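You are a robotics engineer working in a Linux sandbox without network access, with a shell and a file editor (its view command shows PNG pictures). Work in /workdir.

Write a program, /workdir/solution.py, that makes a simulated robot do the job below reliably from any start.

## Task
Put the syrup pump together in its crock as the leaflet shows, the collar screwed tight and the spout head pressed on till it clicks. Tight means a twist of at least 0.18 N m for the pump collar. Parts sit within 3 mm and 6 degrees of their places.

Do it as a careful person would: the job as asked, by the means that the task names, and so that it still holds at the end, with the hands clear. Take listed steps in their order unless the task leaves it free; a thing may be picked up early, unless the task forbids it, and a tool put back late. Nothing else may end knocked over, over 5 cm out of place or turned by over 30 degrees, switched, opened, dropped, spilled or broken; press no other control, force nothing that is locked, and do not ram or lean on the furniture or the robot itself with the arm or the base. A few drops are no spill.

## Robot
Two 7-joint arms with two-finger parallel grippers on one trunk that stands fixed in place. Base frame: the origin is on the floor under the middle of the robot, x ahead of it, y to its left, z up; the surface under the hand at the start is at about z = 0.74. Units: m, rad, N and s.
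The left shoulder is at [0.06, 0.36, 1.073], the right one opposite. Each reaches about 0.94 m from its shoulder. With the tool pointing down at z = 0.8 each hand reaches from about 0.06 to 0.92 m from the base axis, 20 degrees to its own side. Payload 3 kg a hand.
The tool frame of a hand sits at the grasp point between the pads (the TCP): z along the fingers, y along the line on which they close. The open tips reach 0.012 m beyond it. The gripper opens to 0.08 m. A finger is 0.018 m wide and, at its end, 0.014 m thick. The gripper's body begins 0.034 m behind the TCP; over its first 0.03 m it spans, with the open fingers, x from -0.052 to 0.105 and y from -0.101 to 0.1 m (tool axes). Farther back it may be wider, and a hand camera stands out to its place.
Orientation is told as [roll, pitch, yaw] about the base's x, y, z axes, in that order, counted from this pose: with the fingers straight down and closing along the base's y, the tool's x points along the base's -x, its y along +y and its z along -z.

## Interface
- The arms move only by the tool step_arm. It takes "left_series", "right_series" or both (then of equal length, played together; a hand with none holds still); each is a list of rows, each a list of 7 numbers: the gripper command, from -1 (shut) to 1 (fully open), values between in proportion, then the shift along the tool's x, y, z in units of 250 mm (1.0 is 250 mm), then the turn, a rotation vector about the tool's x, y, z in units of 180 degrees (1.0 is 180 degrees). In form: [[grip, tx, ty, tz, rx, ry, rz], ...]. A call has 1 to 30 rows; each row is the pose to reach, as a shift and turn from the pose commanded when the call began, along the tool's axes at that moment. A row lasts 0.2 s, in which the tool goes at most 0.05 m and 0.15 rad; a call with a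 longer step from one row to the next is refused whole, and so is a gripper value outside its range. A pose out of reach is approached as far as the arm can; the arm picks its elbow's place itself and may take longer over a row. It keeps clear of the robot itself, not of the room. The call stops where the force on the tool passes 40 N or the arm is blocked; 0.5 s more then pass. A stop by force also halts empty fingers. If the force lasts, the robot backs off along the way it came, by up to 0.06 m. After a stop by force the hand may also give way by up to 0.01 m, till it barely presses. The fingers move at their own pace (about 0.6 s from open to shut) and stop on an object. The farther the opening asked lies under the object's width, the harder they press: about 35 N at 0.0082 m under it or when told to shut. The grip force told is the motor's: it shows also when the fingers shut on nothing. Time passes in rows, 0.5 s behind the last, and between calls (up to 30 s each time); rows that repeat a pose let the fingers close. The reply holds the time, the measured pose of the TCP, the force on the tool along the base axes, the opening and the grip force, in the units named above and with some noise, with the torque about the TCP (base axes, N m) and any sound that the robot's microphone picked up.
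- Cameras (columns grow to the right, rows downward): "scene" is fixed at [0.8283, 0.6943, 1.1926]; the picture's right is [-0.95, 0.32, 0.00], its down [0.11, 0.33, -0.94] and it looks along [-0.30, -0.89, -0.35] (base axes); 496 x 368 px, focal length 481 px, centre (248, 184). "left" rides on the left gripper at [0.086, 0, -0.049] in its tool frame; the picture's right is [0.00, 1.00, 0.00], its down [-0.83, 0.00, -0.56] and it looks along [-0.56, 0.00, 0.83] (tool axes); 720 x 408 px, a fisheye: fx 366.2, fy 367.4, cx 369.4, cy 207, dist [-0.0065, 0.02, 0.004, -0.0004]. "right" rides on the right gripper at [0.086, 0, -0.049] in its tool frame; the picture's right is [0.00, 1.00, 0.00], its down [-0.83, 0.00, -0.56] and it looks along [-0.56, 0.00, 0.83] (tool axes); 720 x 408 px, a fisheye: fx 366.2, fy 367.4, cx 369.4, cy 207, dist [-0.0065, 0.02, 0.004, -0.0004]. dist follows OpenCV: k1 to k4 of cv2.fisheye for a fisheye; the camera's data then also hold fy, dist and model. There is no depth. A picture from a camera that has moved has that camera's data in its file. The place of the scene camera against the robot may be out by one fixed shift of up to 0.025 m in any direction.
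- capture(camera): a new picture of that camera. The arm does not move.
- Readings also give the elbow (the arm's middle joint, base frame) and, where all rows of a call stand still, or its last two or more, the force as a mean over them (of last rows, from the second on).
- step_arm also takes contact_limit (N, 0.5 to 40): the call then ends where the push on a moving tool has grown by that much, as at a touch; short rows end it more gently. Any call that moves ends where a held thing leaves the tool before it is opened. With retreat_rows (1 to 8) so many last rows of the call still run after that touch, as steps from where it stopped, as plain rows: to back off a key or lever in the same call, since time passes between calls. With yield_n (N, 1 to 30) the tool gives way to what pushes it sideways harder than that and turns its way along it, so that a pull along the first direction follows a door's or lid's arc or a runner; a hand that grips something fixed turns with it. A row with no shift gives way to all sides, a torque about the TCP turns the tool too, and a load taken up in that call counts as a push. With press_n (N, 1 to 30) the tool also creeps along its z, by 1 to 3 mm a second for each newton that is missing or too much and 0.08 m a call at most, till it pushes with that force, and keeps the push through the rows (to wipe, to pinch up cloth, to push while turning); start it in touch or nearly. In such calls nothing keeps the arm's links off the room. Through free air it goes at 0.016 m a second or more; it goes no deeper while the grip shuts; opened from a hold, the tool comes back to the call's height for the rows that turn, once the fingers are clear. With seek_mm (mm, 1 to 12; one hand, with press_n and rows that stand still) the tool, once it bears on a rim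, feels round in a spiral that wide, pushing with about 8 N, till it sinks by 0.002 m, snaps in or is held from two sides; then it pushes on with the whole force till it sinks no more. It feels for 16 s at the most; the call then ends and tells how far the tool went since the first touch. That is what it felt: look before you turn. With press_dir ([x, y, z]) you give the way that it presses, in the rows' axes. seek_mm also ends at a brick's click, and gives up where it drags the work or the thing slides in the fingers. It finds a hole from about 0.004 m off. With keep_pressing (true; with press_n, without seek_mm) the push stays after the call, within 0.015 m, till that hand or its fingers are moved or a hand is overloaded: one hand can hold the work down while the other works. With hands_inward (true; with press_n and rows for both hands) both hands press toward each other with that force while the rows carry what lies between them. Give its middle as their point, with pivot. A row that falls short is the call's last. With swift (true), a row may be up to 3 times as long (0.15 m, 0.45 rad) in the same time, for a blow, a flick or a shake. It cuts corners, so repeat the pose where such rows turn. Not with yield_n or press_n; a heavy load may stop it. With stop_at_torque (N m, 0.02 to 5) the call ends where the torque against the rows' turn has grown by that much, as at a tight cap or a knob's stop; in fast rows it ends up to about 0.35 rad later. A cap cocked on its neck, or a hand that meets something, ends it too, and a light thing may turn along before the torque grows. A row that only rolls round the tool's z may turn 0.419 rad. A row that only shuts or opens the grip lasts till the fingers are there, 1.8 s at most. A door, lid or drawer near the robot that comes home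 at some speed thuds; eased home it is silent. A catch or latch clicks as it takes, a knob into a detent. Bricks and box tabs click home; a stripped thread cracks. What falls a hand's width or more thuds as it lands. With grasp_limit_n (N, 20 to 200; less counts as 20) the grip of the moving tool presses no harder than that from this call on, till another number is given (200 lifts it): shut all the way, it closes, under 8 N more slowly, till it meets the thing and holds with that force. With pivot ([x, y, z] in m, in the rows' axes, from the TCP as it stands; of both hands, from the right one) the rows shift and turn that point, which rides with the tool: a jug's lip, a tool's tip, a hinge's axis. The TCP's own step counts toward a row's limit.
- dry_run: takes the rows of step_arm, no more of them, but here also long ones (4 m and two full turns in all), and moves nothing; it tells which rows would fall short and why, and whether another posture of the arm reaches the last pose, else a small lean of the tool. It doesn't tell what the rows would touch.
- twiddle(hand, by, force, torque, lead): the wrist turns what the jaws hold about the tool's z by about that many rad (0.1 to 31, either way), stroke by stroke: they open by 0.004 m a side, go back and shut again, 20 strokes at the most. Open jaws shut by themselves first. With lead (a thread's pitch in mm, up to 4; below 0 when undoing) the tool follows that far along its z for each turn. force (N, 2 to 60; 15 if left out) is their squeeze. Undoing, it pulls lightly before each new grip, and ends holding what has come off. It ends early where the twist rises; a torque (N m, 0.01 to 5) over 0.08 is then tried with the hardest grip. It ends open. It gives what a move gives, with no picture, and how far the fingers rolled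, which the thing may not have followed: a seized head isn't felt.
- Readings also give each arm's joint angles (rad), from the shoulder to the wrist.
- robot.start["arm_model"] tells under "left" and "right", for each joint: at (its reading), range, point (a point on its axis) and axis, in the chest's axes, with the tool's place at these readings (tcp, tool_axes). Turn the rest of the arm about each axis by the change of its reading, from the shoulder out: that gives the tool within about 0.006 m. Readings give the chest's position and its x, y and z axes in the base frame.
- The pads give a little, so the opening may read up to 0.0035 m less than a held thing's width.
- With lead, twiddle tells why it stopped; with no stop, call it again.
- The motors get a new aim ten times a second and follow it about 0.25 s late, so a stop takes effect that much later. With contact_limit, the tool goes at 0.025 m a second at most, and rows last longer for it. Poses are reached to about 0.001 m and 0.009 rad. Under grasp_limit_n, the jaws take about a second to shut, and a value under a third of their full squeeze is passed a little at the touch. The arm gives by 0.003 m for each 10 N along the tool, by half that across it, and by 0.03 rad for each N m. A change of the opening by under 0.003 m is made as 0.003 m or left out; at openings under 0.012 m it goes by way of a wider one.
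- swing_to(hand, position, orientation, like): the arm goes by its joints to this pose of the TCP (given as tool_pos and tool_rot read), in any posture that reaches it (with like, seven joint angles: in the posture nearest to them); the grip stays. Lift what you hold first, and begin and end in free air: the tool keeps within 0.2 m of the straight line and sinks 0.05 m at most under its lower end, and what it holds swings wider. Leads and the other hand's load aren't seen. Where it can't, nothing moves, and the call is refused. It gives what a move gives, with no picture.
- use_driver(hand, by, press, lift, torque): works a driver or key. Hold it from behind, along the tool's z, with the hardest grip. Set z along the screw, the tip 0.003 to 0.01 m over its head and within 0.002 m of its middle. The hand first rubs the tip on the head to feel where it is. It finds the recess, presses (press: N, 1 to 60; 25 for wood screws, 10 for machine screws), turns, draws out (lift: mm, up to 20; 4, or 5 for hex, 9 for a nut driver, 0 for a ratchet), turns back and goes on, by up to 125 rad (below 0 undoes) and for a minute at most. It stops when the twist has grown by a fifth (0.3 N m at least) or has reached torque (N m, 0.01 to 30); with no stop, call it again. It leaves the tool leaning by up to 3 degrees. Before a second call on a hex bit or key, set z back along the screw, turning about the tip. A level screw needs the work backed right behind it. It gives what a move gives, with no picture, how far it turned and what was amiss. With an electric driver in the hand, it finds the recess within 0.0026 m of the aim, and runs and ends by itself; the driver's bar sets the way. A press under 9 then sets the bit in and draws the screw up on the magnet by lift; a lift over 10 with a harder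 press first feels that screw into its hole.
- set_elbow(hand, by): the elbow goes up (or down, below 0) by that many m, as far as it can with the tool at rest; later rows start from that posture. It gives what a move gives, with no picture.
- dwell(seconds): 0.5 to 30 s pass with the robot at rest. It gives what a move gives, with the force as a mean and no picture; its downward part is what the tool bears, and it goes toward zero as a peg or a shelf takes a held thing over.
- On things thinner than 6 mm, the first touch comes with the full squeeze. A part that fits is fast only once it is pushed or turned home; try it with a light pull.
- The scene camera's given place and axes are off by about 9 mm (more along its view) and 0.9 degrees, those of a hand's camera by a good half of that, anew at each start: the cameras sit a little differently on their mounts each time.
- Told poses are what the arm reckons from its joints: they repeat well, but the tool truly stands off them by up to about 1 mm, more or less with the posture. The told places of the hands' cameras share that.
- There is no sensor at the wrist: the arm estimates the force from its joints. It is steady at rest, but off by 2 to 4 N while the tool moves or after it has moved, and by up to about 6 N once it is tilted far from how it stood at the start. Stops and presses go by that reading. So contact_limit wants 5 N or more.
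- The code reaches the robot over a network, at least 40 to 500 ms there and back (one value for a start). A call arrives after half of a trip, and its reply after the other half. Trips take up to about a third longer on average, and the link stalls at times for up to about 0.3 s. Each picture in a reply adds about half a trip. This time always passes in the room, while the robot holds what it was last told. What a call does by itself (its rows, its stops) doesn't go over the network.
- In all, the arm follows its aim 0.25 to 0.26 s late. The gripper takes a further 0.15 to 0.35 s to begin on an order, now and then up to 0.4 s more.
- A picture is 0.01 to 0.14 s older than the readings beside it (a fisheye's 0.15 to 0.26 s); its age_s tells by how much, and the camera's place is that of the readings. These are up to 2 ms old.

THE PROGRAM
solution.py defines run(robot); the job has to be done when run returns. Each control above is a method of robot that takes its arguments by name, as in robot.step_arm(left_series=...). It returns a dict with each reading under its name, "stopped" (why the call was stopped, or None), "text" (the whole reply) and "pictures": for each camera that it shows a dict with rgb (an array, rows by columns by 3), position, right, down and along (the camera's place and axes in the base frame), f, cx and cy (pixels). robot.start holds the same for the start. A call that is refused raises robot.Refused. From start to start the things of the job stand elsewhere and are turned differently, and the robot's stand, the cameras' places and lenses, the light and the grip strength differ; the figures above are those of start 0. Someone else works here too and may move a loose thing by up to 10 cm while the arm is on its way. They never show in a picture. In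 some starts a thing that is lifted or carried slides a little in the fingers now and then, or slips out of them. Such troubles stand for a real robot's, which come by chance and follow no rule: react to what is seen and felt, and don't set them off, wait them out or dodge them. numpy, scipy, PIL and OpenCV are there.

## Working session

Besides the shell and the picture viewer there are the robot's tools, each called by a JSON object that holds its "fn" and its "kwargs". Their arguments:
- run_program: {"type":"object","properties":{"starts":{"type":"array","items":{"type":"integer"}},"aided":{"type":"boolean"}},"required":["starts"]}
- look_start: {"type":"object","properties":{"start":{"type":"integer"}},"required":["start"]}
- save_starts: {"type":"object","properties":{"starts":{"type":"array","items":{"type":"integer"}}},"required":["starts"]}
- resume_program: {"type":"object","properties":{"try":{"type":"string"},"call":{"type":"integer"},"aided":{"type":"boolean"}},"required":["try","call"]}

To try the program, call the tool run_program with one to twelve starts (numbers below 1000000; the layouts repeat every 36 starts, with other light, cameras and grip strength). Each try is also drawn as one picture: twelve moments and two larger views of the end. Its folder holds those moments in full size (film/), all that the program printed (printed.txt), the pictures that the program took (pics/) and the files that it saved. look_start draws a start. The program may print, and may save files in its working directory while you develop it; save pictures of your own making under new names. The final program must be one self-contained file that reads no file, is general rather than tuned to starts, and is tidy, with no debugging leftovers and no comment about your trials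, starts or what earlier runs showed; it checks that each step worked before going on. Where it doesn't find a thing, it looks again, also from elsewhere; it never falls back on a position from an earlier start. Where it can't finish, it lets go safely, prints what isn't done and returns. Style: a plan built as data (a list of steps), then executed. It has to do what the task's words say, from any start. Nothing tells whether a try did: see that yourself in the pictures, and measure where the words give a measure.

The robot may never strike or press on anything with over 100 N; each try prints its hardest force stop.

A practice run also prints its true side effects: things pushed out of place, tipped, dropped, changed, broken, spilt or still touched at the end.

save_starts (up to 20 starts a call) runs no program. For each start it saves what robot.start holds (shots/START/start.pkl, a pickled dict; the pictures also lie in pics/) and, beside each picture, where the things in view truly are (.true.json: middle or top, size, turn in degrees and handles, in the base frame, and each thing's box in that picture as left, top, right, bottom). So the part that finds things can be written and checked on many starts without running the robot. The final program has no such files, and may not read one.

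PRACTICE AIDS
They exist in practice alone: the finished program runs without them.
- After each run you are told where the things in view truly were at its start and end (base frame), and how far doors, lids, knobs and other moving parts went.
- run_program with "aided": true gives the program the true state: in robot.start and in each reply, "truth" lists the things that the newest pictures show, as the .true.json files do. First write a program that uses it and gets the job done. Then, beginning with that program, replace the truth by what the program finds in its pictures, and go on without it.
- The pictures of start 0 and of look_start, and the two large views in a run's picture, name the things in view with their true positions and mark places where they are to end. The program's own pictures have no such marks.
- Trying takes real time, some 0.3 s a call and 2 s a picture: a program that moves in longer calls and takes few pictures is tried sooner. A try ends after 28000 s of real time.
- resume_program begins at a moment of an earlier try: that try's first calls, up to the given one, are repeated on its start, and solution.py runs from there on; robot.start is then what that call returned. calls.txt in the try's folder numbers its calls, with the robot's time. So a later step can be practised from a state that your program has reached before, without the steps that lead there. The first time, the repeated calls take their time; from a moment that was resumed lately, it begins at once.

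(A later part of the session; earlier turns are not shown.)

```bash
cd /workdir; cat > dev/lg.sh <<'E'
#!/bin/bash
# lg.sh run from to [trace]
f=/workdir/runs/$1/${4:-log}.txt; awk -F'[][|]' -v a=$2 -v b=$3 '$2>=a && $2<=b' $f | sed 's/stopped in row/r/; s/ hand): the/)/; s/; the comm[a-z ]*//; s/, / /g; s/\.0\b//g' | cut -c1-230
E
chmod +x dev/lg.sh; dev/lg.sh 033_start4 0 999 | grep -v "found\|stop step"; dev/lg.sh 033_start4 395 418 trace
```

```text
[62|80|v13] calibrated right 0.764 [0.5499 0.0006 0.74]
[117|153|v25] calibrated left 0.8187 [0.55 -0.0005 0.74]
[117|153|v25] stand 32 0.3594
[117|153|v25] stand 28 0.3596
[117|153|v25] grasp neck seal right 0.6692 0
[124|178|v26] confirm neck seal 0.9456 [0.4893 0.116 0.756] || T [0.489 0.115 0.759] tilt 0 yaw -79 z [0.756 0.762] err [0.3 1 0]
[127|186|v27] confirm neck seal 0.8683 [0.4891 0.1157 0.756] || T [0.489 0.115 0.759] tilt 0 yaw -79 z [0.756 0.762] err [0.1 0.7 0]
[135|198|v27] shut neck seal 0.0397 19.4
[138|202|v27] lifted neck seal 0.0178
[149|221|v28] confirm neck seal 0.936 [0.4463 -0.1415 0.74] || T [0.446 -0.142 0.743] tilt 0 yaw -61 z [0.74 0.746] err [0.3 0.5 0]
[149|221|v28] grasp neck seal right 0.5169 0
[155|232|v29] confirm neck seal 0.9488 [0.4467 -0.1415 0.74] || T [0.446 -0.142 0.743] tilt 0 yaw -61 z [0.74 0.746] err [0.7 0.5 0]
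[158|240|v30] confirm neck seal 0.9212 [0.4461 -0.1419 0.74] || T [0.446 -0.142 0.743] tilt 0 yaw -61 z [0.74 0.746] err [0.1 0.1 0]
[166|251|v30] shut neck seal 0.0046 33
[168|253|v31] gripped neck seal 0.6688 [-1 0.3 -0] || T [0.447 -0.142 0.743] tilt 0 yaw -60 z [0.74 0.746] err [-0.3 1 0]
[169|254|v31] lifted neck seal 0.0046
[174|263|v32] in hand neck seal 0.3015 [-0 -0.1 -0] [-0 -0 0] || T [0.551 0 1.088] tilt 0 yaw 75 z [1.085 1.092] err [-0.9 0.1 -0.1]
[174|263|v32] crock 0.8128 [0.1 0.9 0] || T [0.55 0 0.809] tilt 0 yaw -90 z [0.74 0.878] err [0.1 0.6 -0] dyaw 0
[177|266|v33] in hand neck seal 0.3762 [0 -0.1 -0] [-0 -0.1 0] || T [0.551 0 0.902] tilt 0 yaw 75 z [0.899 0.905] err [-1.5 0.6 -0.6]
[177|266|v33] crock 0.7907 [-0.6 -0 0] || T [0.55 0 0.809] tilt 0 yaw -90 z [0.74 0.878] err [-0.5 0.6 -0] dyaw 0
[181|271|v33] lowered neck seal 0.9397 [-0.1 -0.3]
[192|286|v35] inspect neck seal 0.5145 [0.2 -0.2 1.5] [0.3 -0.1 0] || T [0.55 -0.001 0.88] tilt 0 yaw 75 z [0.877 0.883] err [-0.1 1.5 -0.5]
[192|286|v35] grasp barrel left 0.7187 11.46
[199|299|v36] confirm barrel 0.7787 [0.4704 0.3503 0.74] || T [0.47 0.351 0.796] tilt 0 yaw 50 z [0.74 0.852] err [0.4 -0.7 0]
[202|306|v37] confirm barrel 0.8018 [0.471 0.3506 0.74] || T [0.47 0.351 0.796] tilt 0 yaw 50 z [0.74 0.852] err [1 -0.4 0]
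[210|318|v37] shut barrel 0.0437 33
[212|320|v38] gripped barrel 0.7773 [-0.1 -0.7 -0] || T [0.47 0.35 0.796] tilt 0 yaw 50 z [0.74 0.852] err [1.1 -0.1 0]
[213|322|v38] lifted barrel 0.0437
[218|328|v39] in hand barrel 0.5812 [0 0 0] [0 0.1 -0] || T [0.55 0.002 1.039] tilt 0 yaw 13 z [0.983 1.096] err [0.2 -1.2 -0.1]
[218|328|v39] crock 0.8439 [0.1 -1.3 0] || T [0.55 0 0.809] tilt 0 yaw -90 z [0.74 0.878] err [-0.2 -0.6 -0] dyaw 0
[221|330|v40] in hand barrel 0.5815 [-0.1 0.2 0] [0.1 0.1 -0] || T [0.549 0 0.957] tilt 0 yaw 13 z [0.901 1.014] err [0.7 -0.5 -0]
[221|330|v40] crock 0.8062 [0.2 -0.1 0] || T [0.55 0 0.809] tilt 0 yaw -90 z [0.74 0.878] err [-0.1 -0.7 -0] dyaw 0
[225|346|v40] lowered barrel 0.06244 [0.1 -0]
[236|359|v42] inspect barrel 0.6761 [0.1 -0.1 1.2] [-0.1 0.3 0] || T [0.55 0 0.831] tilt 0 yaw 12 z [0.775 0.887] err [-0 -0.8 -0.3]
[236|359|v42] grasp ball right 0.6073 0
[243|375|v43] confirm ball 0.9249 [0.5242 -0.118 0.74] || T [0.524 -0.119 0.748] tilt 0 yaw -144 z [0.74 0.756] err [0.2 1 0]
[246|383|v44] confirm ball 0.7994 [0.5241 -0.1175 0.74] || T [0.524 -0.119 0.748] tilt 0 yaw -144 z [0.74 0.756] err [0.1 1.5 0]
[253|394|v44] shut ball 0.0143 33
[255|395|v45] gripped ball 0.692 [1.5 0 0] || T [0.524 -0.119 0.748] tilt 0 yaw -144 z [0.74 0.756] err [-0.3 0.1 0]
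[256|397|v45] lifted ball 0.0143
[261|403|v46] in hand ball 0 [0 0 0] [-0 0 -0] || T [0.551 -0.001 1.092] tilt 0 yaw -129 z [1.084 1.1] err [-0.7 0.6 -0]
[261|403|v46] crock 0.8681 [-0.1 1 0] || T [0.55 0 0.809] tilt 0 yaw -90 z [0.74 0.878] err [0 0.4 -0] dyaw 0
[264|407|v47] in hand ball 0.1989 [-0 0 -0] [0 0 -0] || T [0.551 0 0.914] tilt 0 yaw -129 z [0.906 0.922] err [-0.7 -0.1 0.3]
[264|407|v47] crock 0.7501 [-0.1 0.3 0] || T [0.55 0 0.809] tilt 0 yaw -90 z [0.74 0.878] err [-0.1 0.7 -0] dyaw 0
[268|411|v47] lowered ball 0.5169 [0.1 0.5]
[279|424|v49] inspect ball 0 [0 0 0] [0 0 0] || T [0.549 0 0.805] tilt 81 yaw 144 z [0.795 0.815] err [0.7 0.7 -2]
[279|424|v49] grasp spring left 1.089 22.92
[286|442|v50] confirm spring 0.7593 [0.5807 -0.0901 0.74] || T [0.581 -0.089 0.765] tilt 0 yaw 151 z [0.74 0.79] err [-0.3 -1.1 0]
[289|450|v51] confirm spring 0.7407 [0.5814 -0.0901 0.74] || T [0.581 -0.089 0.765] tilt 0 yaw 151 z [0.74 0.79] err [0.4 -1.1 0]
[297|462|v51] shut spring 0.0227 32.7
[299|463|v52] gripped spring 0.6967 [0 -0.1 0] || T [0.581 -0.089 0.765] tilt 1 yaw 151 z [0.74 0.79] err [0.3 -1.1 0]
[300|465|v52] lifted spring 0.0227
[305|472|v53] in hand spring 0.8745 [-0.1 0.1 -0] [-0 -0.1 -0] || T [0.55 0.002 1.073] tilt 1 yaw 99 z [1.048 1.098] err [0 -1.5 -0.3]
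[305|472|v53] crock 0.8624 [-0 -1.6 0] || T [0.55 0 0.809] tilt 0 yaw -90 z [0.74 0.878] err [-0.3 -0.8 -0] dyaw 0
[308|475|v54] in hand spring 0.9084 [0.1 0 0] [0 0 -0] || T [0.551 0 0.931] tilt 1 yaw 98 z [0.906 0.956] err [-0.8 -1.3 0]
[308|475|v54] crock 0.779 [-0 -0.2 0] || T [0.55 0 0.809] tilt 0 yaw -90 z [0.74 0.878] err [-0.3 -1 -0] dyaw 0
[312|483|v54] lowered spring 0.4311 [-0.1 -0.3]
[323|496|v56] inspect spring 0 [0 0 0] [0 0 0] || T [0.55 -0.001 0.827] tilt 0 yaw 99 z [0.802 0.852] err [-0.4 -0.1 -2]
[323|496|v56] grasp plunger left 0.5442 0
[329|506|v57] confirm plunger 0.8906 [0.411 0.0862 0.74] || T [0.411 0.086 0.779] tilt 0 yaw -30 z [0.74 0.819] err [0 0.2 0.5]
[332|514|v58] confirm plunger 0.9104 [0.411 0.0861 0.74] || T [0.411 0.086 0.779] tilt 0 yaw -30 z [0.74 0.819] err [0 0.1 0.5]
[337|523|v58] shut plunger 0.0111 33.5
[339|525|v59] gripped plunger 0.8759 [-0.4 -0.2 -0] || T [0.411 0.086 0.78] tilt 0 yaw -30 z [0.74 0.819] err [0 -0.3 -0.5]
[340|526|v59] lifted plunger 0.0111
[345|533|v60] in hand plunger 0.7082 [0 0.3 0] [0 -0.1 -0] || T [0.55 0 1.074] tilt 0 yaw -52 z [1.034 1.114] err [-0.4 -1.2 0.1]
[345|533|v60] crock 0.8508 [0.4 1 0] || T [0.55 0 0.809] tilt 0 yaw -90 z [0.74 0.878] err [-0 -0.1 -0] dyaw 0
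[348|536|v61] in hand plunger 0.7233 [-0 0.1 -0] [-0 -0 0] || T [0.55 0.001 0.945] tilt 1 yaw -52 z [0.905 0.984] err [-0.1 -0.9 -0.2]
[348|536|v61] crock 0.7928 [0.2 -0.5 0] || T [0.55 0 0.809] tilt 0 yaw -90 z [0.74 0.878] err [0.2 -0.6 -0] dyaw 0
[352|544|v61] lowered plunger 0.6636 [-0.3 -0.7]
[363|558|v63] inspect plunger 0.8244 [0.4 -0.9 0.7] [-0 0.2 0] || T [0.55 0 0.891] tilt 0 yaw -52 z [0.852 0.931] err [0.1 -1.4 -0.8]
[363|558|v63] grasp collar left 0.5641 0
[369|568|v64] confirm collar 0.8227 [0.4276 0.0093 0.74] || T [0.428 0.009 0.752] tilt 0 yaw -13 z [0.74 0.764] err [-0.4 0.3 0]
[372|576|v65] confirm collar 0.8447 [0.4277 0.0092 0.74] || T [0.428 0.009 0.752] tilt 0 yaw -13 z [0.74 0.764] err [-0.3 0.2 0]
[379|588|v65] shut collar 0.0524 32.7
[381|589|v66] gripped collar 0.7049 [-0.9 -0.2 0] || T [0.428 0.009 0.752] tilt 0 yaw -14 z [0.74 0.764] err [0.6 0.5 0]
[382|590|v66] lifted collar 0.0524
[387|598|v67] in hand collar 0.5792 [-0.2 0 -0] [0.1 -0.1 0] || T [0.55 0 1.082] tilt 0 yaw -111 z [1.07 1.094] err [-0 -0.8 -0.5]
[387|598|v67] crock 0.783 [0.2 0.5 0] || T [0.55 0 0.809] tilt 0 yaw -90 z [0.74 0.878] err [0 -0 -0] dyaw 0
[390|602|v68] in hand collar 0.5888 [0.2 0 0] [-0 0.1 -0] || T [0.55 0.001 0.961] tilt 0 yaw -111 z [0.949 0.974] err [0 -0.7 0.4]
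[390|602|v68] crock 0.7804 [0.1 -0.4 0] || T [0.55 0 0.809] tilt 0 yaw -90 z [0.74 0.878] err [0.1 -0.4 -0] dyaw 0
[394|611|v68] lowered collar 0.1602 [-0.7 -0.9]
[403|632|v68] twiddle 3.002 None [0.5486 0.0001 0.9042] || T [0.55 0 0.887] tilt 0 yaw 77 z [0.875 0.899]
[404|658|v68] twiddle 3.002 None [0.5494 -0.0001 0.9022] || T [0.55 0 0.886] tilt 0 yaw -95 z [0.874 0.898]
[405|683|v68] twiddle 3.002 None [0.5491 0.0004 0.9007] || T [0.55 0 0.884] tilt 0 yaw 93 z [0.872 0.896]
[406|707|v68] twiddle 3.002 None [0.5495 -0.0002 0.8995] || T [0.549 0 0.883] tilt 0 yaw -79 z [0.871 0.895]
[407|734|v68] twiddle 3.002 None [0.5487 0 0.8977] || T [0.549 0 0.881] tilt 0 yaw 108 z [0.869 0.893]
[408|756|v68]   stop twiddle the twist at the wrist rose to the torque asked for None [0.5488 -0.0005 0.8971] [-0.7 2 -0.4] 0.0683
[408|756|v68] twiddle 1.065 the twist at the wrist rose to the torque asked for [0.5488 -0.0005 0.8971] || T [0.549 -0.001 0.881] tilt 0 yaw 47 z [0.869 0.893]
[411|768|v68] tight None [0.6 0.2 0.2] || T [0.549 -0.001 0.881] tilt 0 yaw 13 z [0.868 0.893]
[422|784|v70] inspect collar 0.6874 [-0 -0.1 0.8] [-0 0.2 -0] || T [0.549 -0.001 0.881] tilt 0 yaw 13 z [0.869 0.893] err [-0.2 -0.1 -0.8]
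[422|784|v70] grasp portion ring right 0.6219 5.73
[429|797|v71] confirm portion ring 0.9146 [0.4518 -0.2133 0.74] || T [0.451 -0.214 0.747] tilt 0 yaw -31 z [0.74 0.755] err [0.8 0.7 0.5]
[430|804|v71] MOVED portion ring [0.451 -0.214 0.747] [0.547 -0.195 0.747] 0
[432|805|v72] confirm portion ring 0.02116 [0.457 -0.2127 0.74] || T [0.547 -0.195 0.747] tilt 0 yaw -33 z [0.74 0.755] err [-90 -17.7 0.5]
[432|805|v72] TROUBLE the portion ring is not where it was || T [0.547 -0.195 0.747] tilt 0 yaw -33 z [0.74 0.755]
[492|875|v86] stand 32 0.4185
[492|875|v86] grasp portion ring right 0.562 0
[498|889|v87] confirm portion ring 0.9238 [0.5472 -0.1936 0.74] || T [0.547 -0.195 0.747] tilt 0 yaw -33 z [0.74 0.755] err [0.2 1.4 0.5]
[501|897|v88] confirm portion ring 0.9475 [0.547 -0.1935 0.74] || T [0.547 -0.195 0.747] tilt 0 yaw -33 z [0.74 0.755] err [0 1.5 0.5]
[509|909|v88] shut portion ring 0.0246 33.4
[511|910|v89] gripped portion ring 0.7031 [0.1 -0.1 0] || T [0.547 -0.195 0.748] tilt 0 yaw -33 z [0.74 0.755] err [0.2 1.4 -0.5]
[512|912|v89] lifted portion ring 0.0246
[517|919|v90] in hand portion ring 0.284 [-0.1 0 -0] [-0 -0 0] || T [0.548 -0.001 1.092] tilt 0 yaw -70 z [1.084 1.099] err [0.9 0.8 -0.2]
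[517|919|v90] crock 0.8955 [-0 0.2 0] || T [0.549 -0.001 0.809] tilt 0 yaw -91 z [0.74 0.878] err [-0.2 1 -0] dyaw 1
[520|922|v91] in hand portion ring 0.4398 [-0 0 -0] [0 0 0] || T [0.548 -0.001 0.957] tilt 0 yaw -70 z [0.949 0.964] err [0.8 0.8 -0.3]
[520|922|v91] crock 0.8507 [0.1 0.3 0] || T [0.549 -0.001 0.809] tilt 0 yaw -91 z [0.74 0.878] err [-0.1 1.4 -0] dyaw 1
[525|932|v91] lowered portion ring 1.721 [-0.2 -0.1]
[536|946|v93] inspect portion ring 0.726 [0.4 0.3 -0] [-0.6 -0.2 0] || T [0.549 -0.001 0.9] tilt 0 yaw -70 z [0.892 0.907] err [0.5 1.8 -1.5]
[542|957|v94] label 179.5 0.9752 || T [0.549 -0.001 0.809] tilt 0 yaw -91 z [0.74 0.878] err [0.6 -0.2 -0] dyaw 0.5
[542|957|v94] grasp spout head right 0.5667 1.708e-06
[549|969|v95] confirm spout head 0.7803 [0.5718 -0.2406 0.74] || T [0.544 -0.242 0.755] tilt 0 yaw -88 z [0.74 0.771] err [-0.2 0.5 0.5] dyaw -0.2
[552|976|v96] confirm spout head 0.7201 [0.5723 -0.2408 0.74] || T [0.544 -0.242 0.755] tilt 0 yaw -88 z [0.74 0.771] err [0.4 0.3 0.5] dyaw -0.2
[559|988|v96] shut spout head 0.0354 33.2
[561|989|v97] gripped spout head 0.5988 [0.1 -0.4 0] || T [0.544 -0.243 0.756] tilt 0 yaw -89 z [0.74 0.771] err [0.2 1.1 -0.5] dyaw 0.5
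[562|991|v97] lifted spout head 0.0354
[567|998|v98] in hand spout head 0.5122 [-0.2 -0.2 -0] [0 0 -0] || T [0.521 -0.003 1.093] tilt 0 yaw -90 z [1.078 1.109] err [1.1 0.8 0.4] dyaw -0.3
[567|998|v98] crock 0.59 [-0.8 1 0] || T [0.549 -0.001 0.809] tilt 0 yaw -91 z [0.74 0.878] err [-0.1 0.9 -0] dyaw 0.5
[570|1002|v99] in hand spout head 0.5712 [0.2 0.2 0] [-0.1 -0 0] || T [0.52 0.001 0.965] tilt 0 yaw -91 z [0.949 0.981] err [0.1 0.5 0.1] dyaw 0.3
[570|1002|v99] crock 0.7778 [-0 0.1 0] || T [0.549 -0.001 0.809] tilt 0 yaw -91 z [0.74 0.878] err [-0.1 1 -0] dyaw 0.5
[574|1008|v99] lowered spout head 0.1759 [0.6 -0.6]
[575|1010|v99] press 10 [0.5493 0.0001 0.9453] None
[576|1013|v99] press 20 [0.5497 0.0004 0.9439] None
[577|1016|v99] press 25 [0.5499 0.0008 0.9394] snap
[588|1030|v101] inspect spout head 0.5859 [0 0.3 0.5] [0 -0.1 0.5] || T [0.521 0 0.932] tilt 0 yaw -90 z [0.917 0.948] err [0.1 0.8 1.1] dyaw 0
[395|612.3] step_arm 1  l [0.5494 -0.0005 0.9065] [-0.002 0.002 -1.169] [-2.2 -2.4 -1.9] 0.0524 33 Mz 0.09   T [0.55 0 0.888] 0 -111
[396|614] step_arm 3  l [0.5502 0.0002 0.9076] [-0.002 0.001 -1.178] [0.7 0.6 0.1] 0.0764 0.1 Mz 0.14   T [0.55 0 0.888] 0 -111
[397|615.3] step_arm 3  l [0.5501 0.0003 0.918] [-0.002 0 -1.178] [-0.5 0.6 -2.7] 0.0764 0.1 Mz 0.13   T [0.55 0 0.888] 0 -111
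[398|616.9] step_arm 4  l [0.55 0.0005 0.9775] [-0.002 0 -1.178] [0 -1.4 -1.3] 0.0764 0 Mz 0   T [0.55 0 0.888] 0 -111
[399|618.4] step_arm 4  l [0.5501 0.0001 1.0995] [-0.002 0.001 -1.178] [0.1 -0.2 -1.9] 0.0764 0 Mz -0.02   T [0.55 0 0.888] 0 -111
[400|619.4] swing_to 0  l [0.5503 0.0003 1.0995] [-0.002 0.002 -1.136] [0.7 -0.7 0.2] 0.0764 0.1 Mz 0.14   T [0.55 0 0.888] 0 -111
[401|621.1] step_arm 5  l [0.5504 -0.0016 0.9367] [-0.002 0.002 -1.136] [-0.2 0.8 -0.5] 0.0764 0 Mz 0.13   T [0.55 0 0.888] 0 -111
[402|622.6] step_arm 4  l [0.5501 -0.0006 0.9058] [0.003 -0.005 -1.127] [-1 -0.4 0.5] 0.0764 0 Mz 0.09   T [0.55 0 0.888] 0 -111
[403|632.3] twiddle 0  l [0.5486 0.0001 0.9042] [-0.005 0.003 2.154] [-0.5 0.1 0.4] 0.0686 0 Mz 0.18   T [0.55 0 0.887] 0 77
[404|658.2] twiddle 0  l [0.5494 -0.0001 0.9022] [0.01 0.009 2.292] [0 -1.6 -0.7] 0.0686 0 Mz 0.15   T [0.55 0 0.886] 0 -95
[405|682.9] twiddle 0  l [0.5491 0.0004 0.9007] [0.021 0.011 2.432] [0.5 -0.8 -0.8] 0.0686 0.1 Mz 0.1   T [0.55 0 0.884] 0 93
[406|707.3] twiddle 0  l [0.5495 -0.0002 0.8995] [0.033 0.002 2.571] [0.2 -0.2 -1.3] 0.0686 0.1 Mz 0.13   T [0.549 0 0.883] 0 -79
[407|733.5] twiddle 0  l [0.5487 0 0.8977] [0.056 -0.01 2.703] [0.3 0.3 -0.9] 0.0683 0 Mz 0.15   T [0.549 0 0.881] 0 108
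[408|756.4] twiddle 0  l [0.5488 -0.0005 0.8971] [0.023 -0.061 -2.529] [-0.7 2 -0.4] 0.0683 0 Mz 0.21 the twist at the wrist rose to the torque asked for  T [0.549 -0.001 0.881] 0 47
[409|758.8] step_arm 4 grasp_limit_n=200 l [0.5488 -0.0005 0.8971] [0.021 -0.061 -2.529] [-1 2 -0.3] 0.0532 32.1 Mz 0.17   T [0.549 -0.001 0.881] 0 47
[410|761.5] step_arm 10 press_n=20 l [0.5488 -0.0005 0.897] [0.021 -0.06 -2.529] [-6.1 8.7 18.5] 0.0532 33.2 Mz 0.19   T [0.549 -0.001 0.881] 0 47
[411|768.2] step_arm 30 press_n=20 stop_at_torque=0.45 l [0.5489 -0.0004 0.8962] [0.038 -0.037 -3.124] [-4.8 6 19.1] 0.0532 32.8 Mz 0.24   T [0.549 -0.001 0.881] 0 13
[412|769.1] step_arm 1  l [0.5489 -0.0004 0.8962] [0.038 -0.035 -3.126] [-4.8 6.5 17.1] 0.0532 32.5 Mz 0.22   T [0.549 -0.001 0.881] 0 13
[413|771.2] step_arm 3  l [0.5489 -0.0004 0.8963] [0.038 -0.035 -3.126] [0.5 1.7 -1.8] 0.0764 0 Mz 0.21   T [0.549 -0.001 0.881] 0 13
[414|772.5] step_arm 3  l [0.5475 -0.0011 0.8967] [0.05 -0.033 -3.126] [0.3 0.8 -1.9] 0.0764 0.1 Mz 0.12   T [0.549 -0.001 0.881] 0 13
[415|774.2] step_arm 5  l [0.5481 -0.0004 0.9576] [0.05 -0.031 -3.126] [0 0.6 -2.3] 0.0764 0 Mz 0.05   T [0.549 -0.001 0.881] 0 13
[418|777.5] step_arm 5  l [0.5492 -0 1.0999] [0.05 -0.033 -3.126] [2 -0.5 -2.2] 0.0764 0 Mz 0.2   T [0.549 -0.001 0.881] 0 13
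```

```bash
cd /workdir; echo s1; dev/lg.sh 033_start1 112 140 | grep -v found; dev/lg.sh 033_start1 124 140 trace; echo s9; dev/lg.sh 033_start9 112 140 | grep -v found; dev/lg.sh 033_start9 124 138 trace;  dev/lg.sh 033_start9 205 222 trace; dev/lg.sh 033_start9 325 342 trace; echo s3;  dev/lg.sh 033_start3 203 212 trace; dev/lg.sh 033_start3 575 580 trace; echo s27; dev/lg.sh 033_start27 345 360;  dev/lg.sh 033_start27 352 360 trace
```

```text
s1
[116|165|v25] calibrated left 0.7824 [0.6001 -0.0354 0.74]
[116|165|v25] stand 32 0.3624
[116|165|v25] stand 28 0.2829
[116|165|v25] grasp neck seal left 0.6256 0
[122|187|v26] confirm neck seal 0.9322 [0.6041 0.1169 0.756] || T [0.605 0.117 0.759] tilt 0 yaw -128 z [0.756 0.762] err [-0.9 -0.1 0]
[125|195|v27] confirm neck seal 0.8417 [0.6039 0.1163 0.756] || T [0.605 0.117 0.759] tilt 0 yaw -128 z [0.756 0.762] err [-1.1 -0.7 0]
[131|206|v27] shut neck seal 0.0396 17.3
[132|208|v27] MOVED neck seal [0.604 0.117 0.759] [0.597 0.123 0.758] 32
[132|208|v27]   stop step_arm r 6 (left) held thing left the toolNone [0.6037 0.1162 0.7761] [-1.4 -1 -1.2] 0.0172
[133|209|v27] MOVED neck seal [0.597 0.123 0.758] [0.593 0.126 0.757] 36
[134|211|v27] MOVED neck seal [0.593 0.126 0.757] [0.593 0.126 0.77] 36
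[134|211|v27] lifted neck seal 0.0063
[134|211|v27] TROUBLE the fingers don't hold the neck seal || T [0.593 0.126 0.77] tilt 36 yaw -125 z [0.755 0.785]
[126|196.6] step_arm 1  l [0.604 0.1163 0.8038] [0.002 0 0.916] [1.2 -0.2 0.3] 0.0581 0 Mz 0.03   T [0.605 0.117 0.759] 0 -128
[127|200.9] step_arm 18 contact_limit=6 l [0.6044 0.116 0.7699] [-0.007 -0.005 0.916] [-1.5 -0.2 3] 0.0581 0 Mz -0.03   T [0.605 0.117 0.759] 0 -128
[128|201.9] step_arm 1  l [0.6037 0.1164 0.7687] [-0.003 0.007 0.916] [-1.7 0.3 1] 0.0581 0.1 Mz -0.04   T [0.605 0.117 0.759] 0 -128
[129|202.9] step_arm 1  l [0.6046 0.1162 0.7689] [0 0 0.916] [-0.3 -0.1 0.3] 0.0581 0 Mz 0.03   T [0.605 0.117 0.759] 0 -128
[130|203.8] step_arm 1  l [0.6037 0.1168 0.7689] [0 0 0.916] [-1 -1.2 0.6] 0.0581 0.1 Mz 0.07   T [0.605 0.117 0.759] 0 -128
[131|206.4] step_arm 4 grasp_limit_n=20 l [0.6038 0.1167 0.7689] [0 0 0.916] [-0.9 -0.9 0.5] 0.0396 17.3 Mz 0.07   T [0.604 0.117 0.759] 0 -128
[132|207.9] step_arm 7  l [0.6037 0.1162 0.7761] [-0.002 0 0.916] [-1.4 -1 -1.2] 0.0172 0.1 Mz -0.06 r 6 (left) held thing left the tool;   T [0.597 0.123 0.758] 32 -126
[133|209.3] step_arm 3  l [0.6037 0.1162 0.776] [0 0 0.916] [-1.6 -1 -1.4] 0.0063 24.8 Mz -0.01   T [0.593 0.126 0.757] 36 -125
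[134|210.7] step_arm 3  l [0.6037 0.1163 0.7888] [0 0 0.916] [-2.3 1.8 -0.2] 0.0063 25 Mz -0.02   T [0.593 0.126 0.77] 36 -125
s9
[115|138|v25] calibrated left 0.7439 [0.6 -0.1063 0.74]
[115|138|v25] stand 32 0.2776
[115|138|v25] stand 28 0.2742
[115|138|v25] grasp neck seal right 0.6398 0
[122|161|v26] confirm neck seal 0.9215 [0.5965 0.0999 0.756] || T [0.596 0.1 0.759] tilt 0 yaw -150 z [0.756 0.762] err [0.5 -0.1 0]
[125|169|v27] confirm neck seal 0.7964 [0.5963 0.0996 0.756] || T [0.596 0.1 0.759] tilt 0 yaw -150 z [0.756 0.762] err [0.3 -0.4 0]
[133|180|v27] shut neck seal 0.0385 18
[134|183|v27]   stop step_arm r 7 (right) held thing left the toolNone [0.5955 0.0994 0.7779] [-0.5 -1 -0.2] 0.0067
[136|185|v27] lifted neck seal 0
[136|185|v27] TROUBLE the fingers don't hold the neck seal || T [0.595 0.098 0.759] tilt 0 yaw -148 z [0.756 0.762]
[126|169.7] step_arm 1  r [0.5962 0.0992 0.8039] [0.003 0.005 -2.875] [0 -1.8 1.4] 0.058 0.1 Mz 0.12   T [0.596 0.1 0.759] 0 -150
[127|170.7] step_arm 1  r [0.596 0.0995 0.8039] [-0.002 -0.001 -2.883] [0.5 -1.5 -0.7] 0.058 0.1 Mz 0.17   T [0.596 0.1 0.759] 0 -150
[128|171.4] step_arm 1  r [0.5964 0.1004 0.8041] [-0.002 -0.002 -2.875] [0.3 -0.3 -0.4] 0.058 0 Mz 0.07   T [0.596 0.1 0.759] 0 -150
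[129|175.6] step_arm 18 contact_limit=6 r [0.5962 0.0988 0.7694] [-0.002 -0.002 -2.883] [-0.8 -0.5 1.8] 0.058 0 Mz 0.08   T [0.596 0.1 0.759] 0 -150
[130|176.4] step_arm 1  r [0.5964 0.0997 0.7682] [0.004 0.005 -2.874] [0.4 -2.1 0.1] 0.058 0.1 Mz 0.15   T [0.596 0.1 0.759] 0 -150
[131|177.1] step_arm 1  r [0.5968 0.0999 0.7694] [-0.002 -0.002 -2.883] [0.1 -2.2 0.5] 0.058 0 Mz 0.18   T [0.596 0.1 0.759] 0 -150
[132|177.9] step_arm 1  r [0.5967 0.0999 0.7694] [-0.002 -0.002 -2.883] [0.1 -2.1 0.6] 0.058 0 Mz 0.18   T [0.596 0.1 0.759] 0 -150
[133|180.5] step_arm 4 grasp_limit_n=20 r [0.5967 0.0999 0.7695] [-0.002 -0.002 -2.883] [0.1 -2.1 0.5] 0.0385 18 Mz 0.18   T [0.596 0.1 0.759] 0 -150
[134|182.7] step_arm 7  r [0.5955 0.0994 0.7779] [0.004 0.004 -2.875] [-0.5 -1 -0.2] 0.0067 0 Mz 0.02 r 7 (right) held thing left the tool;  T [0.595 0.099 0.762] 1 -148
[135|183.9] step_arm 3  r [0.5955 0.0993 0.7782] [0.004 0.004 -2.875] [-0.2 -0.7 0.5] 0 1.1 Mz -0.07   T [0.595 0.098 0.759] 0 -148
[136|185.1] step_arm 3  r [0.5961 0.1003 0.7895] [0 0 -2.88] [-0.1 -0.2 0.8] 0 1.2 Mz -0.04   T [0.595 0.098 0.759] 0 -148
[137|186] step_arm 2  l [0.38 0.4999 1.12] [0 0.002 0] [0.8 -0.2 -1] 0.08 0.1 Mz -0.05   T [0.595 0.098 0.759] 0 -148
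[138|188.4] step_arm 9  r [0.5963 0.0991 1.0992] [0.002 -0.002 -2.88] [-0.4 0.6 0.6] 0 1 Mz 0.01   T [0.595 0.098 0.759] 0 -148
[206|274.4] step_arm 1  r [0.5959 0.0989 0.8034] [0.004 0.004 0.92] [1.5 -0.2 -1.2] 0.0597 0 Mz 0.14   T [0.595 0.098 0.759] 0 -148
[207|275.1] step_arm 1  r [0.595 0.0982 0.8047] [-0.003 0 0.911] [-0.5 -0.6 0.3] 0.0597 0 Mz 0.2   T [0.595 0.098 0.759] 0 -148
[208|275.9] step_arm 1  r [0.596 0.0976 0.8036] [0.005 0.003 0.92] [0.1 -1.4 1.1] 0.0597 0 Mz -0.01   T [0.595 0.098 0.759] 0 -148
[209|280.1] step_arm 18 contact_limit=6 r [0.5954 0.0993 0.7693] [-0.005 0 0.92] [-0.3 2 -1.2] 0.0597 0 Mz 0.08   T [0.595 0.098 0.759] 0 -148
[210|280.8] step_arm 1  r [0.5951 0.0982 0.7692] [-0.002 -0.009 0.911] [-0.2 2.5 -0.1] 0.0597 0.1 Mz 0.18   T [0.595 0.098 0.759] 0 -148
[211|281.6] step_arm 1  r [0.5961 0.0988 0.7688] [0.003 0.003 0.92] [0.4 1.4 -0.5] 0.0597 0 Mz 0.01   T [0.595 0.098 0.759] 0 -148
[212|282.4] step_arm 1  r [0.5961 0.0983 0.7683] [0.003 0.003 0.911] [0.2 2.9 -0.1] 0.0597 0.1 Mz 0.01   T [0.595 0.098 0.759] 0 -148
[213|284] step_arm 4 grasp_limit_n=20 r [0.596 0.0984 0.7683] [0.003 0.003 0.911] [-0.1 2.7 1] 0.039 9.9 Mz 0.11 r 1 (right) force on the tool passed   T [0.596 0.098 0.759] 0 -148
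[214|286.2] step_arm 8  r [0.5956 0.0984 0.7791] [0.003 0.002 0.916] [0.5 0 0.9] 0.0175 17.5 Mz -0.01   T [0.595 0.097 0.768] 2 -143
[215|287.4] step_arm 3  r [0.5958 0.0984 0.7793] [0.003 0.002 0.916] [0.5 0.1 0.9] 0.0175 17.6 Mz -0.01   T [0.595 0.097 0.768] 2 -143
[216|288.3] step_arm 2  r [0.5952 0.098 0.7891] [-0.005 0 0.916] [-0.9 0.8 0.1] 0.0175 18.3 Mz 0.01   T [0.594 0.097 0.777] 2 -143
[217|289.3] step_arm 2  r [0.5958 0.0983 0.8588] [0.002 -0.004 0.916] [0.2 -0.6 1.2] 0.0175 18 Mz 0.06   T [0.595 0.097 0.847] 2 -143
[218|291.3] step_arm 7  r [0.5968 0.0988 1.1003] [0.002 -0.004 0.916] [0.7 0.5 0.9] 0.0175 18 Mz -0.05   T [0.596 0.098 1.089] 2 -143
[219|293.8] swing_to 0  r [0.4266 -0.1318 1.1003] [0.004 0 0.255] [0.2 -0.2 0.3] 0.0175 18 Mz 0.16   T [0.425 -0.132 1.089] 2 179
[220|295.4] step_arm 10  r [0.4253 -0.1316 0.9811] [0.004 0.005 0.257] [-0.4 1.1 0.2] 0 0.1 Mz 0.12 r 4 (right) held thing left the tool; thud T [0.679 -0.281 0.764] 69 180
[221|296.4] step_arm 2  l [0.3801 0.4997 1.1199] [-0.004 0 0] [2.6 -0.3 -2.1] 0.08 0 Mz 0.06   T [0.786 -0.174 0.745] 6 60
[222|297.7] step_arm 4  r [0.4246 -0.1319 1.1007] [0.004 0.004 0.257] [0 -0.8 -0.2] 0 0 Mz 0.22   T [0.786 -0.173 0.743] 0 60
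[325|427.9] step_arm 5  r [0.5025 0.0655 0.9454] [-0.009 0.002 2.093] [-0.7 -1.1 -0.6] 0.0663 0 Mz 0.08   T [0.502 0.065 0.796] 0 113
[328|435.3] step_arm 28 contact_limit=6 r [0.5021 0.0653 0.8907] [0.003 -0.002 2.098] [-0.6 0.9 0.6] 0.0663 0.1 Mz 0.04   T [0.502 0.065 0.796] 0 113
[331|437.2] step_arm 1  r [0.502 0.0653 0.8905] [0.003 -0.002 2.098] [-0.6 0.8 0.6] 0.0663 0.2 Mz 0.04   T [0.502 0.065 0.796] 0 113
[332|438] step_arm 1  r [0.5025 0.0644 0.8906] [-0.003 0.005 2.089] [-0.8 0.4 -0.9] 0.0663 0.1 Mz 0.18   T [0.502 0.065 0.796] 0 113
[333|438.8] step_arm 1  r [0.5021 0.0647 0.8905] [0.003 -0.002 2.098] [-0.5 -0.3 1.2] 0.0663 0 Mz 0.04   T [0.502 0.065 0.796] 0 113
[334|443] step_arm 18 contact_limit=6 r [0.5024 0.0655 0.8554] [0.002 -0.002 2.089] [0.7 2.1 -1.1] 0.0663 0.2 Mz -0.07   T [0.502 0.065 0.796] 0 113
[335|443.7] step_arm 1  r [0.5021 0.0651 0.8555] [-0.004 0.006 2.1] [0.7 0.8 -0.5] 0.0663 0 Mz 0.03   T [0.502 0.065 0.796] 0 113
[336|445.5] step_arm 4 grasp_limit_n=40 r [0.5023 0.0652 0.8558] [-0.004 0.006 2.098] [0.7 1.3 -1.4] 0.044 38.3 Mz 0.02   T [0.502 0.065 0.796] 0 113
[339|448.1] step_arm 4  r [0.5019 0.065 0.8754] [0.002 -0.002 2.098] [0.4 0.6 -2.4] 0.044 38.2 Mz -0.02   T [0.501 0.065 0.816] 1 113
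[340|449.1] step_arm 3  r [0.5025 0.0648 0.9462] [-0.004 -0.004 2.089] [-0.1 -0.8 0] 0.034 0 Mz 0.07 r 3 (right) held thing left the tool;  T [0.515 0.082 0.802] 19 108
[341|450.1] step_arm 2  l [0.3797 0.5001 1.1204] [-0.002 0 0.003] [1.9 0.5 -2] 0.08 0 Mz 0.01   T [0.547 0.131 0.759] 86 143
[342|451.6] step_arm 5  r [0.5015 0.0642 1.0998] [0 -0.003 2.089] [1.2 0.5 -0.9] 0 28.1 Mz 0.12   T [0.547 0.131 0.759] 86 143
s3
[203|304.1] step_arm 1  l [0.6827 0.3155 0.8557] [0.004 -0.005 0.396] [0.6 -1.6 -0.2] 0.0663 0.1 Mz 0.15   T [0.683 0.315 0.796] 0 83
[204|305] step_arm 1  l [0.6832 0.3151 0.8547] [-0.005 0.007 0.387] [-0.4 -1.3 -0.6] 0.0663 0.1 Mz 0.09   T [0.683 0.315 0.796] 0 83
[205|306] step_arm 1  l [0.6828 0.3168 0.8557] [0.002 -0.005 0.396] [-0.2 -1.9 -0.7] 0.0663 0.1 Mz -0.03   T [0.683 0.315 0.796] 0 83
[206|307.8] step_arm 4 grasp_limit_n=40 l [0.6829 0.3164 0.8559] [0.002 -0.005 0.396] [-0.5 -1.9 -0.4] 0.0446 26.9 Mz -0.03   T [0.683 0.316 0.796] 1 83
[209|310.8] step_arm 4  l [0.6836 0.3148 0.8753] [-0.003 0.007 0.396] [-1.2 0.2 -3.1] 0.0446 26.8 Mz 0.02   T [0.683 0.314 0.815] 1 83
[210|312] step_arm 3  l [0.6821 0.3157 0.9454] [0.003 -0.004 0.388] [0.5 -0.7 -1.9] 0.0446 27 Mz 0.19   T [0.682 0.315 0.886] 1 83
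[211|313.6] step_arm 5  l [0.6823 0.3162 1.0878] [0.002 -0.005 0.388] [1.7 -0.9 -0.7] 0 21.3 Mz -0.08 r 5 (left) held thing left the tool;  thud T [0.682 0.317 0.798] 2 84
[212|315.5] step_arm 2  l [0.6822 0.3162 1.088] [0.002 -0.005 0.388] [1.5 -0.8 -0.7] 0.0799 0.1 Mz -0.06   T [0.681 0.316 0.796] 0 84
[576|1018.1] step_arm 2  l [0.6722 0.0368 0.9607] [0.002 -0.005 -0.902] [0 -0.4 8.7] 0.0343 27 Mz -0.04   T [0.655 0.057 0.937] 2 -139
[577|1019] step_arm 1  l [0.6724 0.0363 0.9595] [0.002 -0.004 -0.893] [-1.4 -1.2 16] 0.0343 26.9 Mz -0.09   T [0.654 0.057 0.937] 1 -139
[578|1019.8] step_arm 1  l [0.6715 0.0368 0.9547] [0.003 -0.004 -0.893] [0.8 -1.6 14.8] 0.0343 27 Mz -0.15  snap T [0.653 0.058 0.932] 0 -139
[579|1021.6] step_arm 6 contact_limit=6 l [0.671 0.0367 0.9511] [-0.005 0.001 -0.902] [1.9 -2.2 1.3] 0.0343 26.8 Mz -0.15 r 6 (left) force on the tool changed   T [0.653 0.057 0.932] 0 -138
[580|1023] step_arm 4 contact_limit=6 l [0.6702 0.0372 0.9512] [-0.003 -0.004 -0.902] [2.2 -1.8 0.8] 0.0343 26.3 Mz -0.13 r 4 (left) force on the tool changed   T [0.652 0.058 0.932] 1 -138
s27
[349|494|v62] in hand plunger 0.7221 [0 -0.1 -0] [-0 0 0] || T [0.638 0.001 1.073] tilt 1 yaw 177 z [1.033 1.112] err [-0.3 0.4 -0.3]
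[349|494|v62] crock 0.8813 [-0.3 0.5 0] || T [0.636 0 0.809] tilt 0 yaw -135 z [0.74 0.878] err [0.6 0.7 -0] dyaw 0
[352|498|v63] in hand plunger 0.6431 [0 0.2 0] [0.1 -0.1 -0] || T [0.636 -0.001 0.946] tilt 1 yaw 176 z [0.906 0.985] err [0.4 0.3 -0.3]
[352|498|v63] crock 0.8203 [0.4 -0.3 0] || T [0.636 0 0.809] tilt 0 yaw -135 z [0.74 0.878] err [1.1 0.4 -0] dyaw 0
[356|502|v63]   stop step_arm r 6 (left) force on the tool changed by as much as was askedNone [0.6377 0 0.9491] [-0.5 -1.2 0.2] 0.011
[357|504|v63]   stop step_arm r 3 (left) force on the tool changed by as much as was askedNone [0.6377 0 0.949] [-0.5 -0.8 0.1] 0.011
[357|504|v63] lowered plunger 31.9 [0.3 -0.6]
[357|504|v63] TROUBLE the plunger doesn't go in || T [0.637 0 0.922] tilt 1 yaw 176 z [0.882 0.962]
[353|498.8] step_arm 2  l [0.6365 0.0004 0.9559] [0 0.003 -1.445] [0.4 -1.5 0.9] 0.011 28.4 Mz 0.16   T [0.636 0 0.929] 1 176
[354|499.6] step_arm 1  l [0.6377 0.0008 0.9559] [0 0.012 -1.436] [0.2 -2.1 0.2] 0.011 27.7 Mz 0.11   T [0.637 0.001 0.929] 1 176
[355|500.4] step_arm 1  l [0.638 -0.0002 0.9559] [0 0.004 -1.435] [0.2 -2.1 0.3] 0.011 27.4 Mz 0.11   T [0.637 0 0.929] 1 177
[356|502.2] step_arm 22 contact_limit=6 l [0.6377 0 0.9491] [0 0.004 -1.436] [-0.5 -1.2 0.2] 0.011 27.8 Mz 0.08 r 6 (left) force on the tool changed   T [0.637 0 0.922] 1 176
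[357|503.5] step_arm 19 contact_limit=6 l [0.6377 0 0.949] [0 0.004 -1.436] [-0.5 -0.8 0.1] 0.011 27.9 Mz 0.08 r 3 (left) force on the tool changed   T [0.637 0 0.922] 1 176
```

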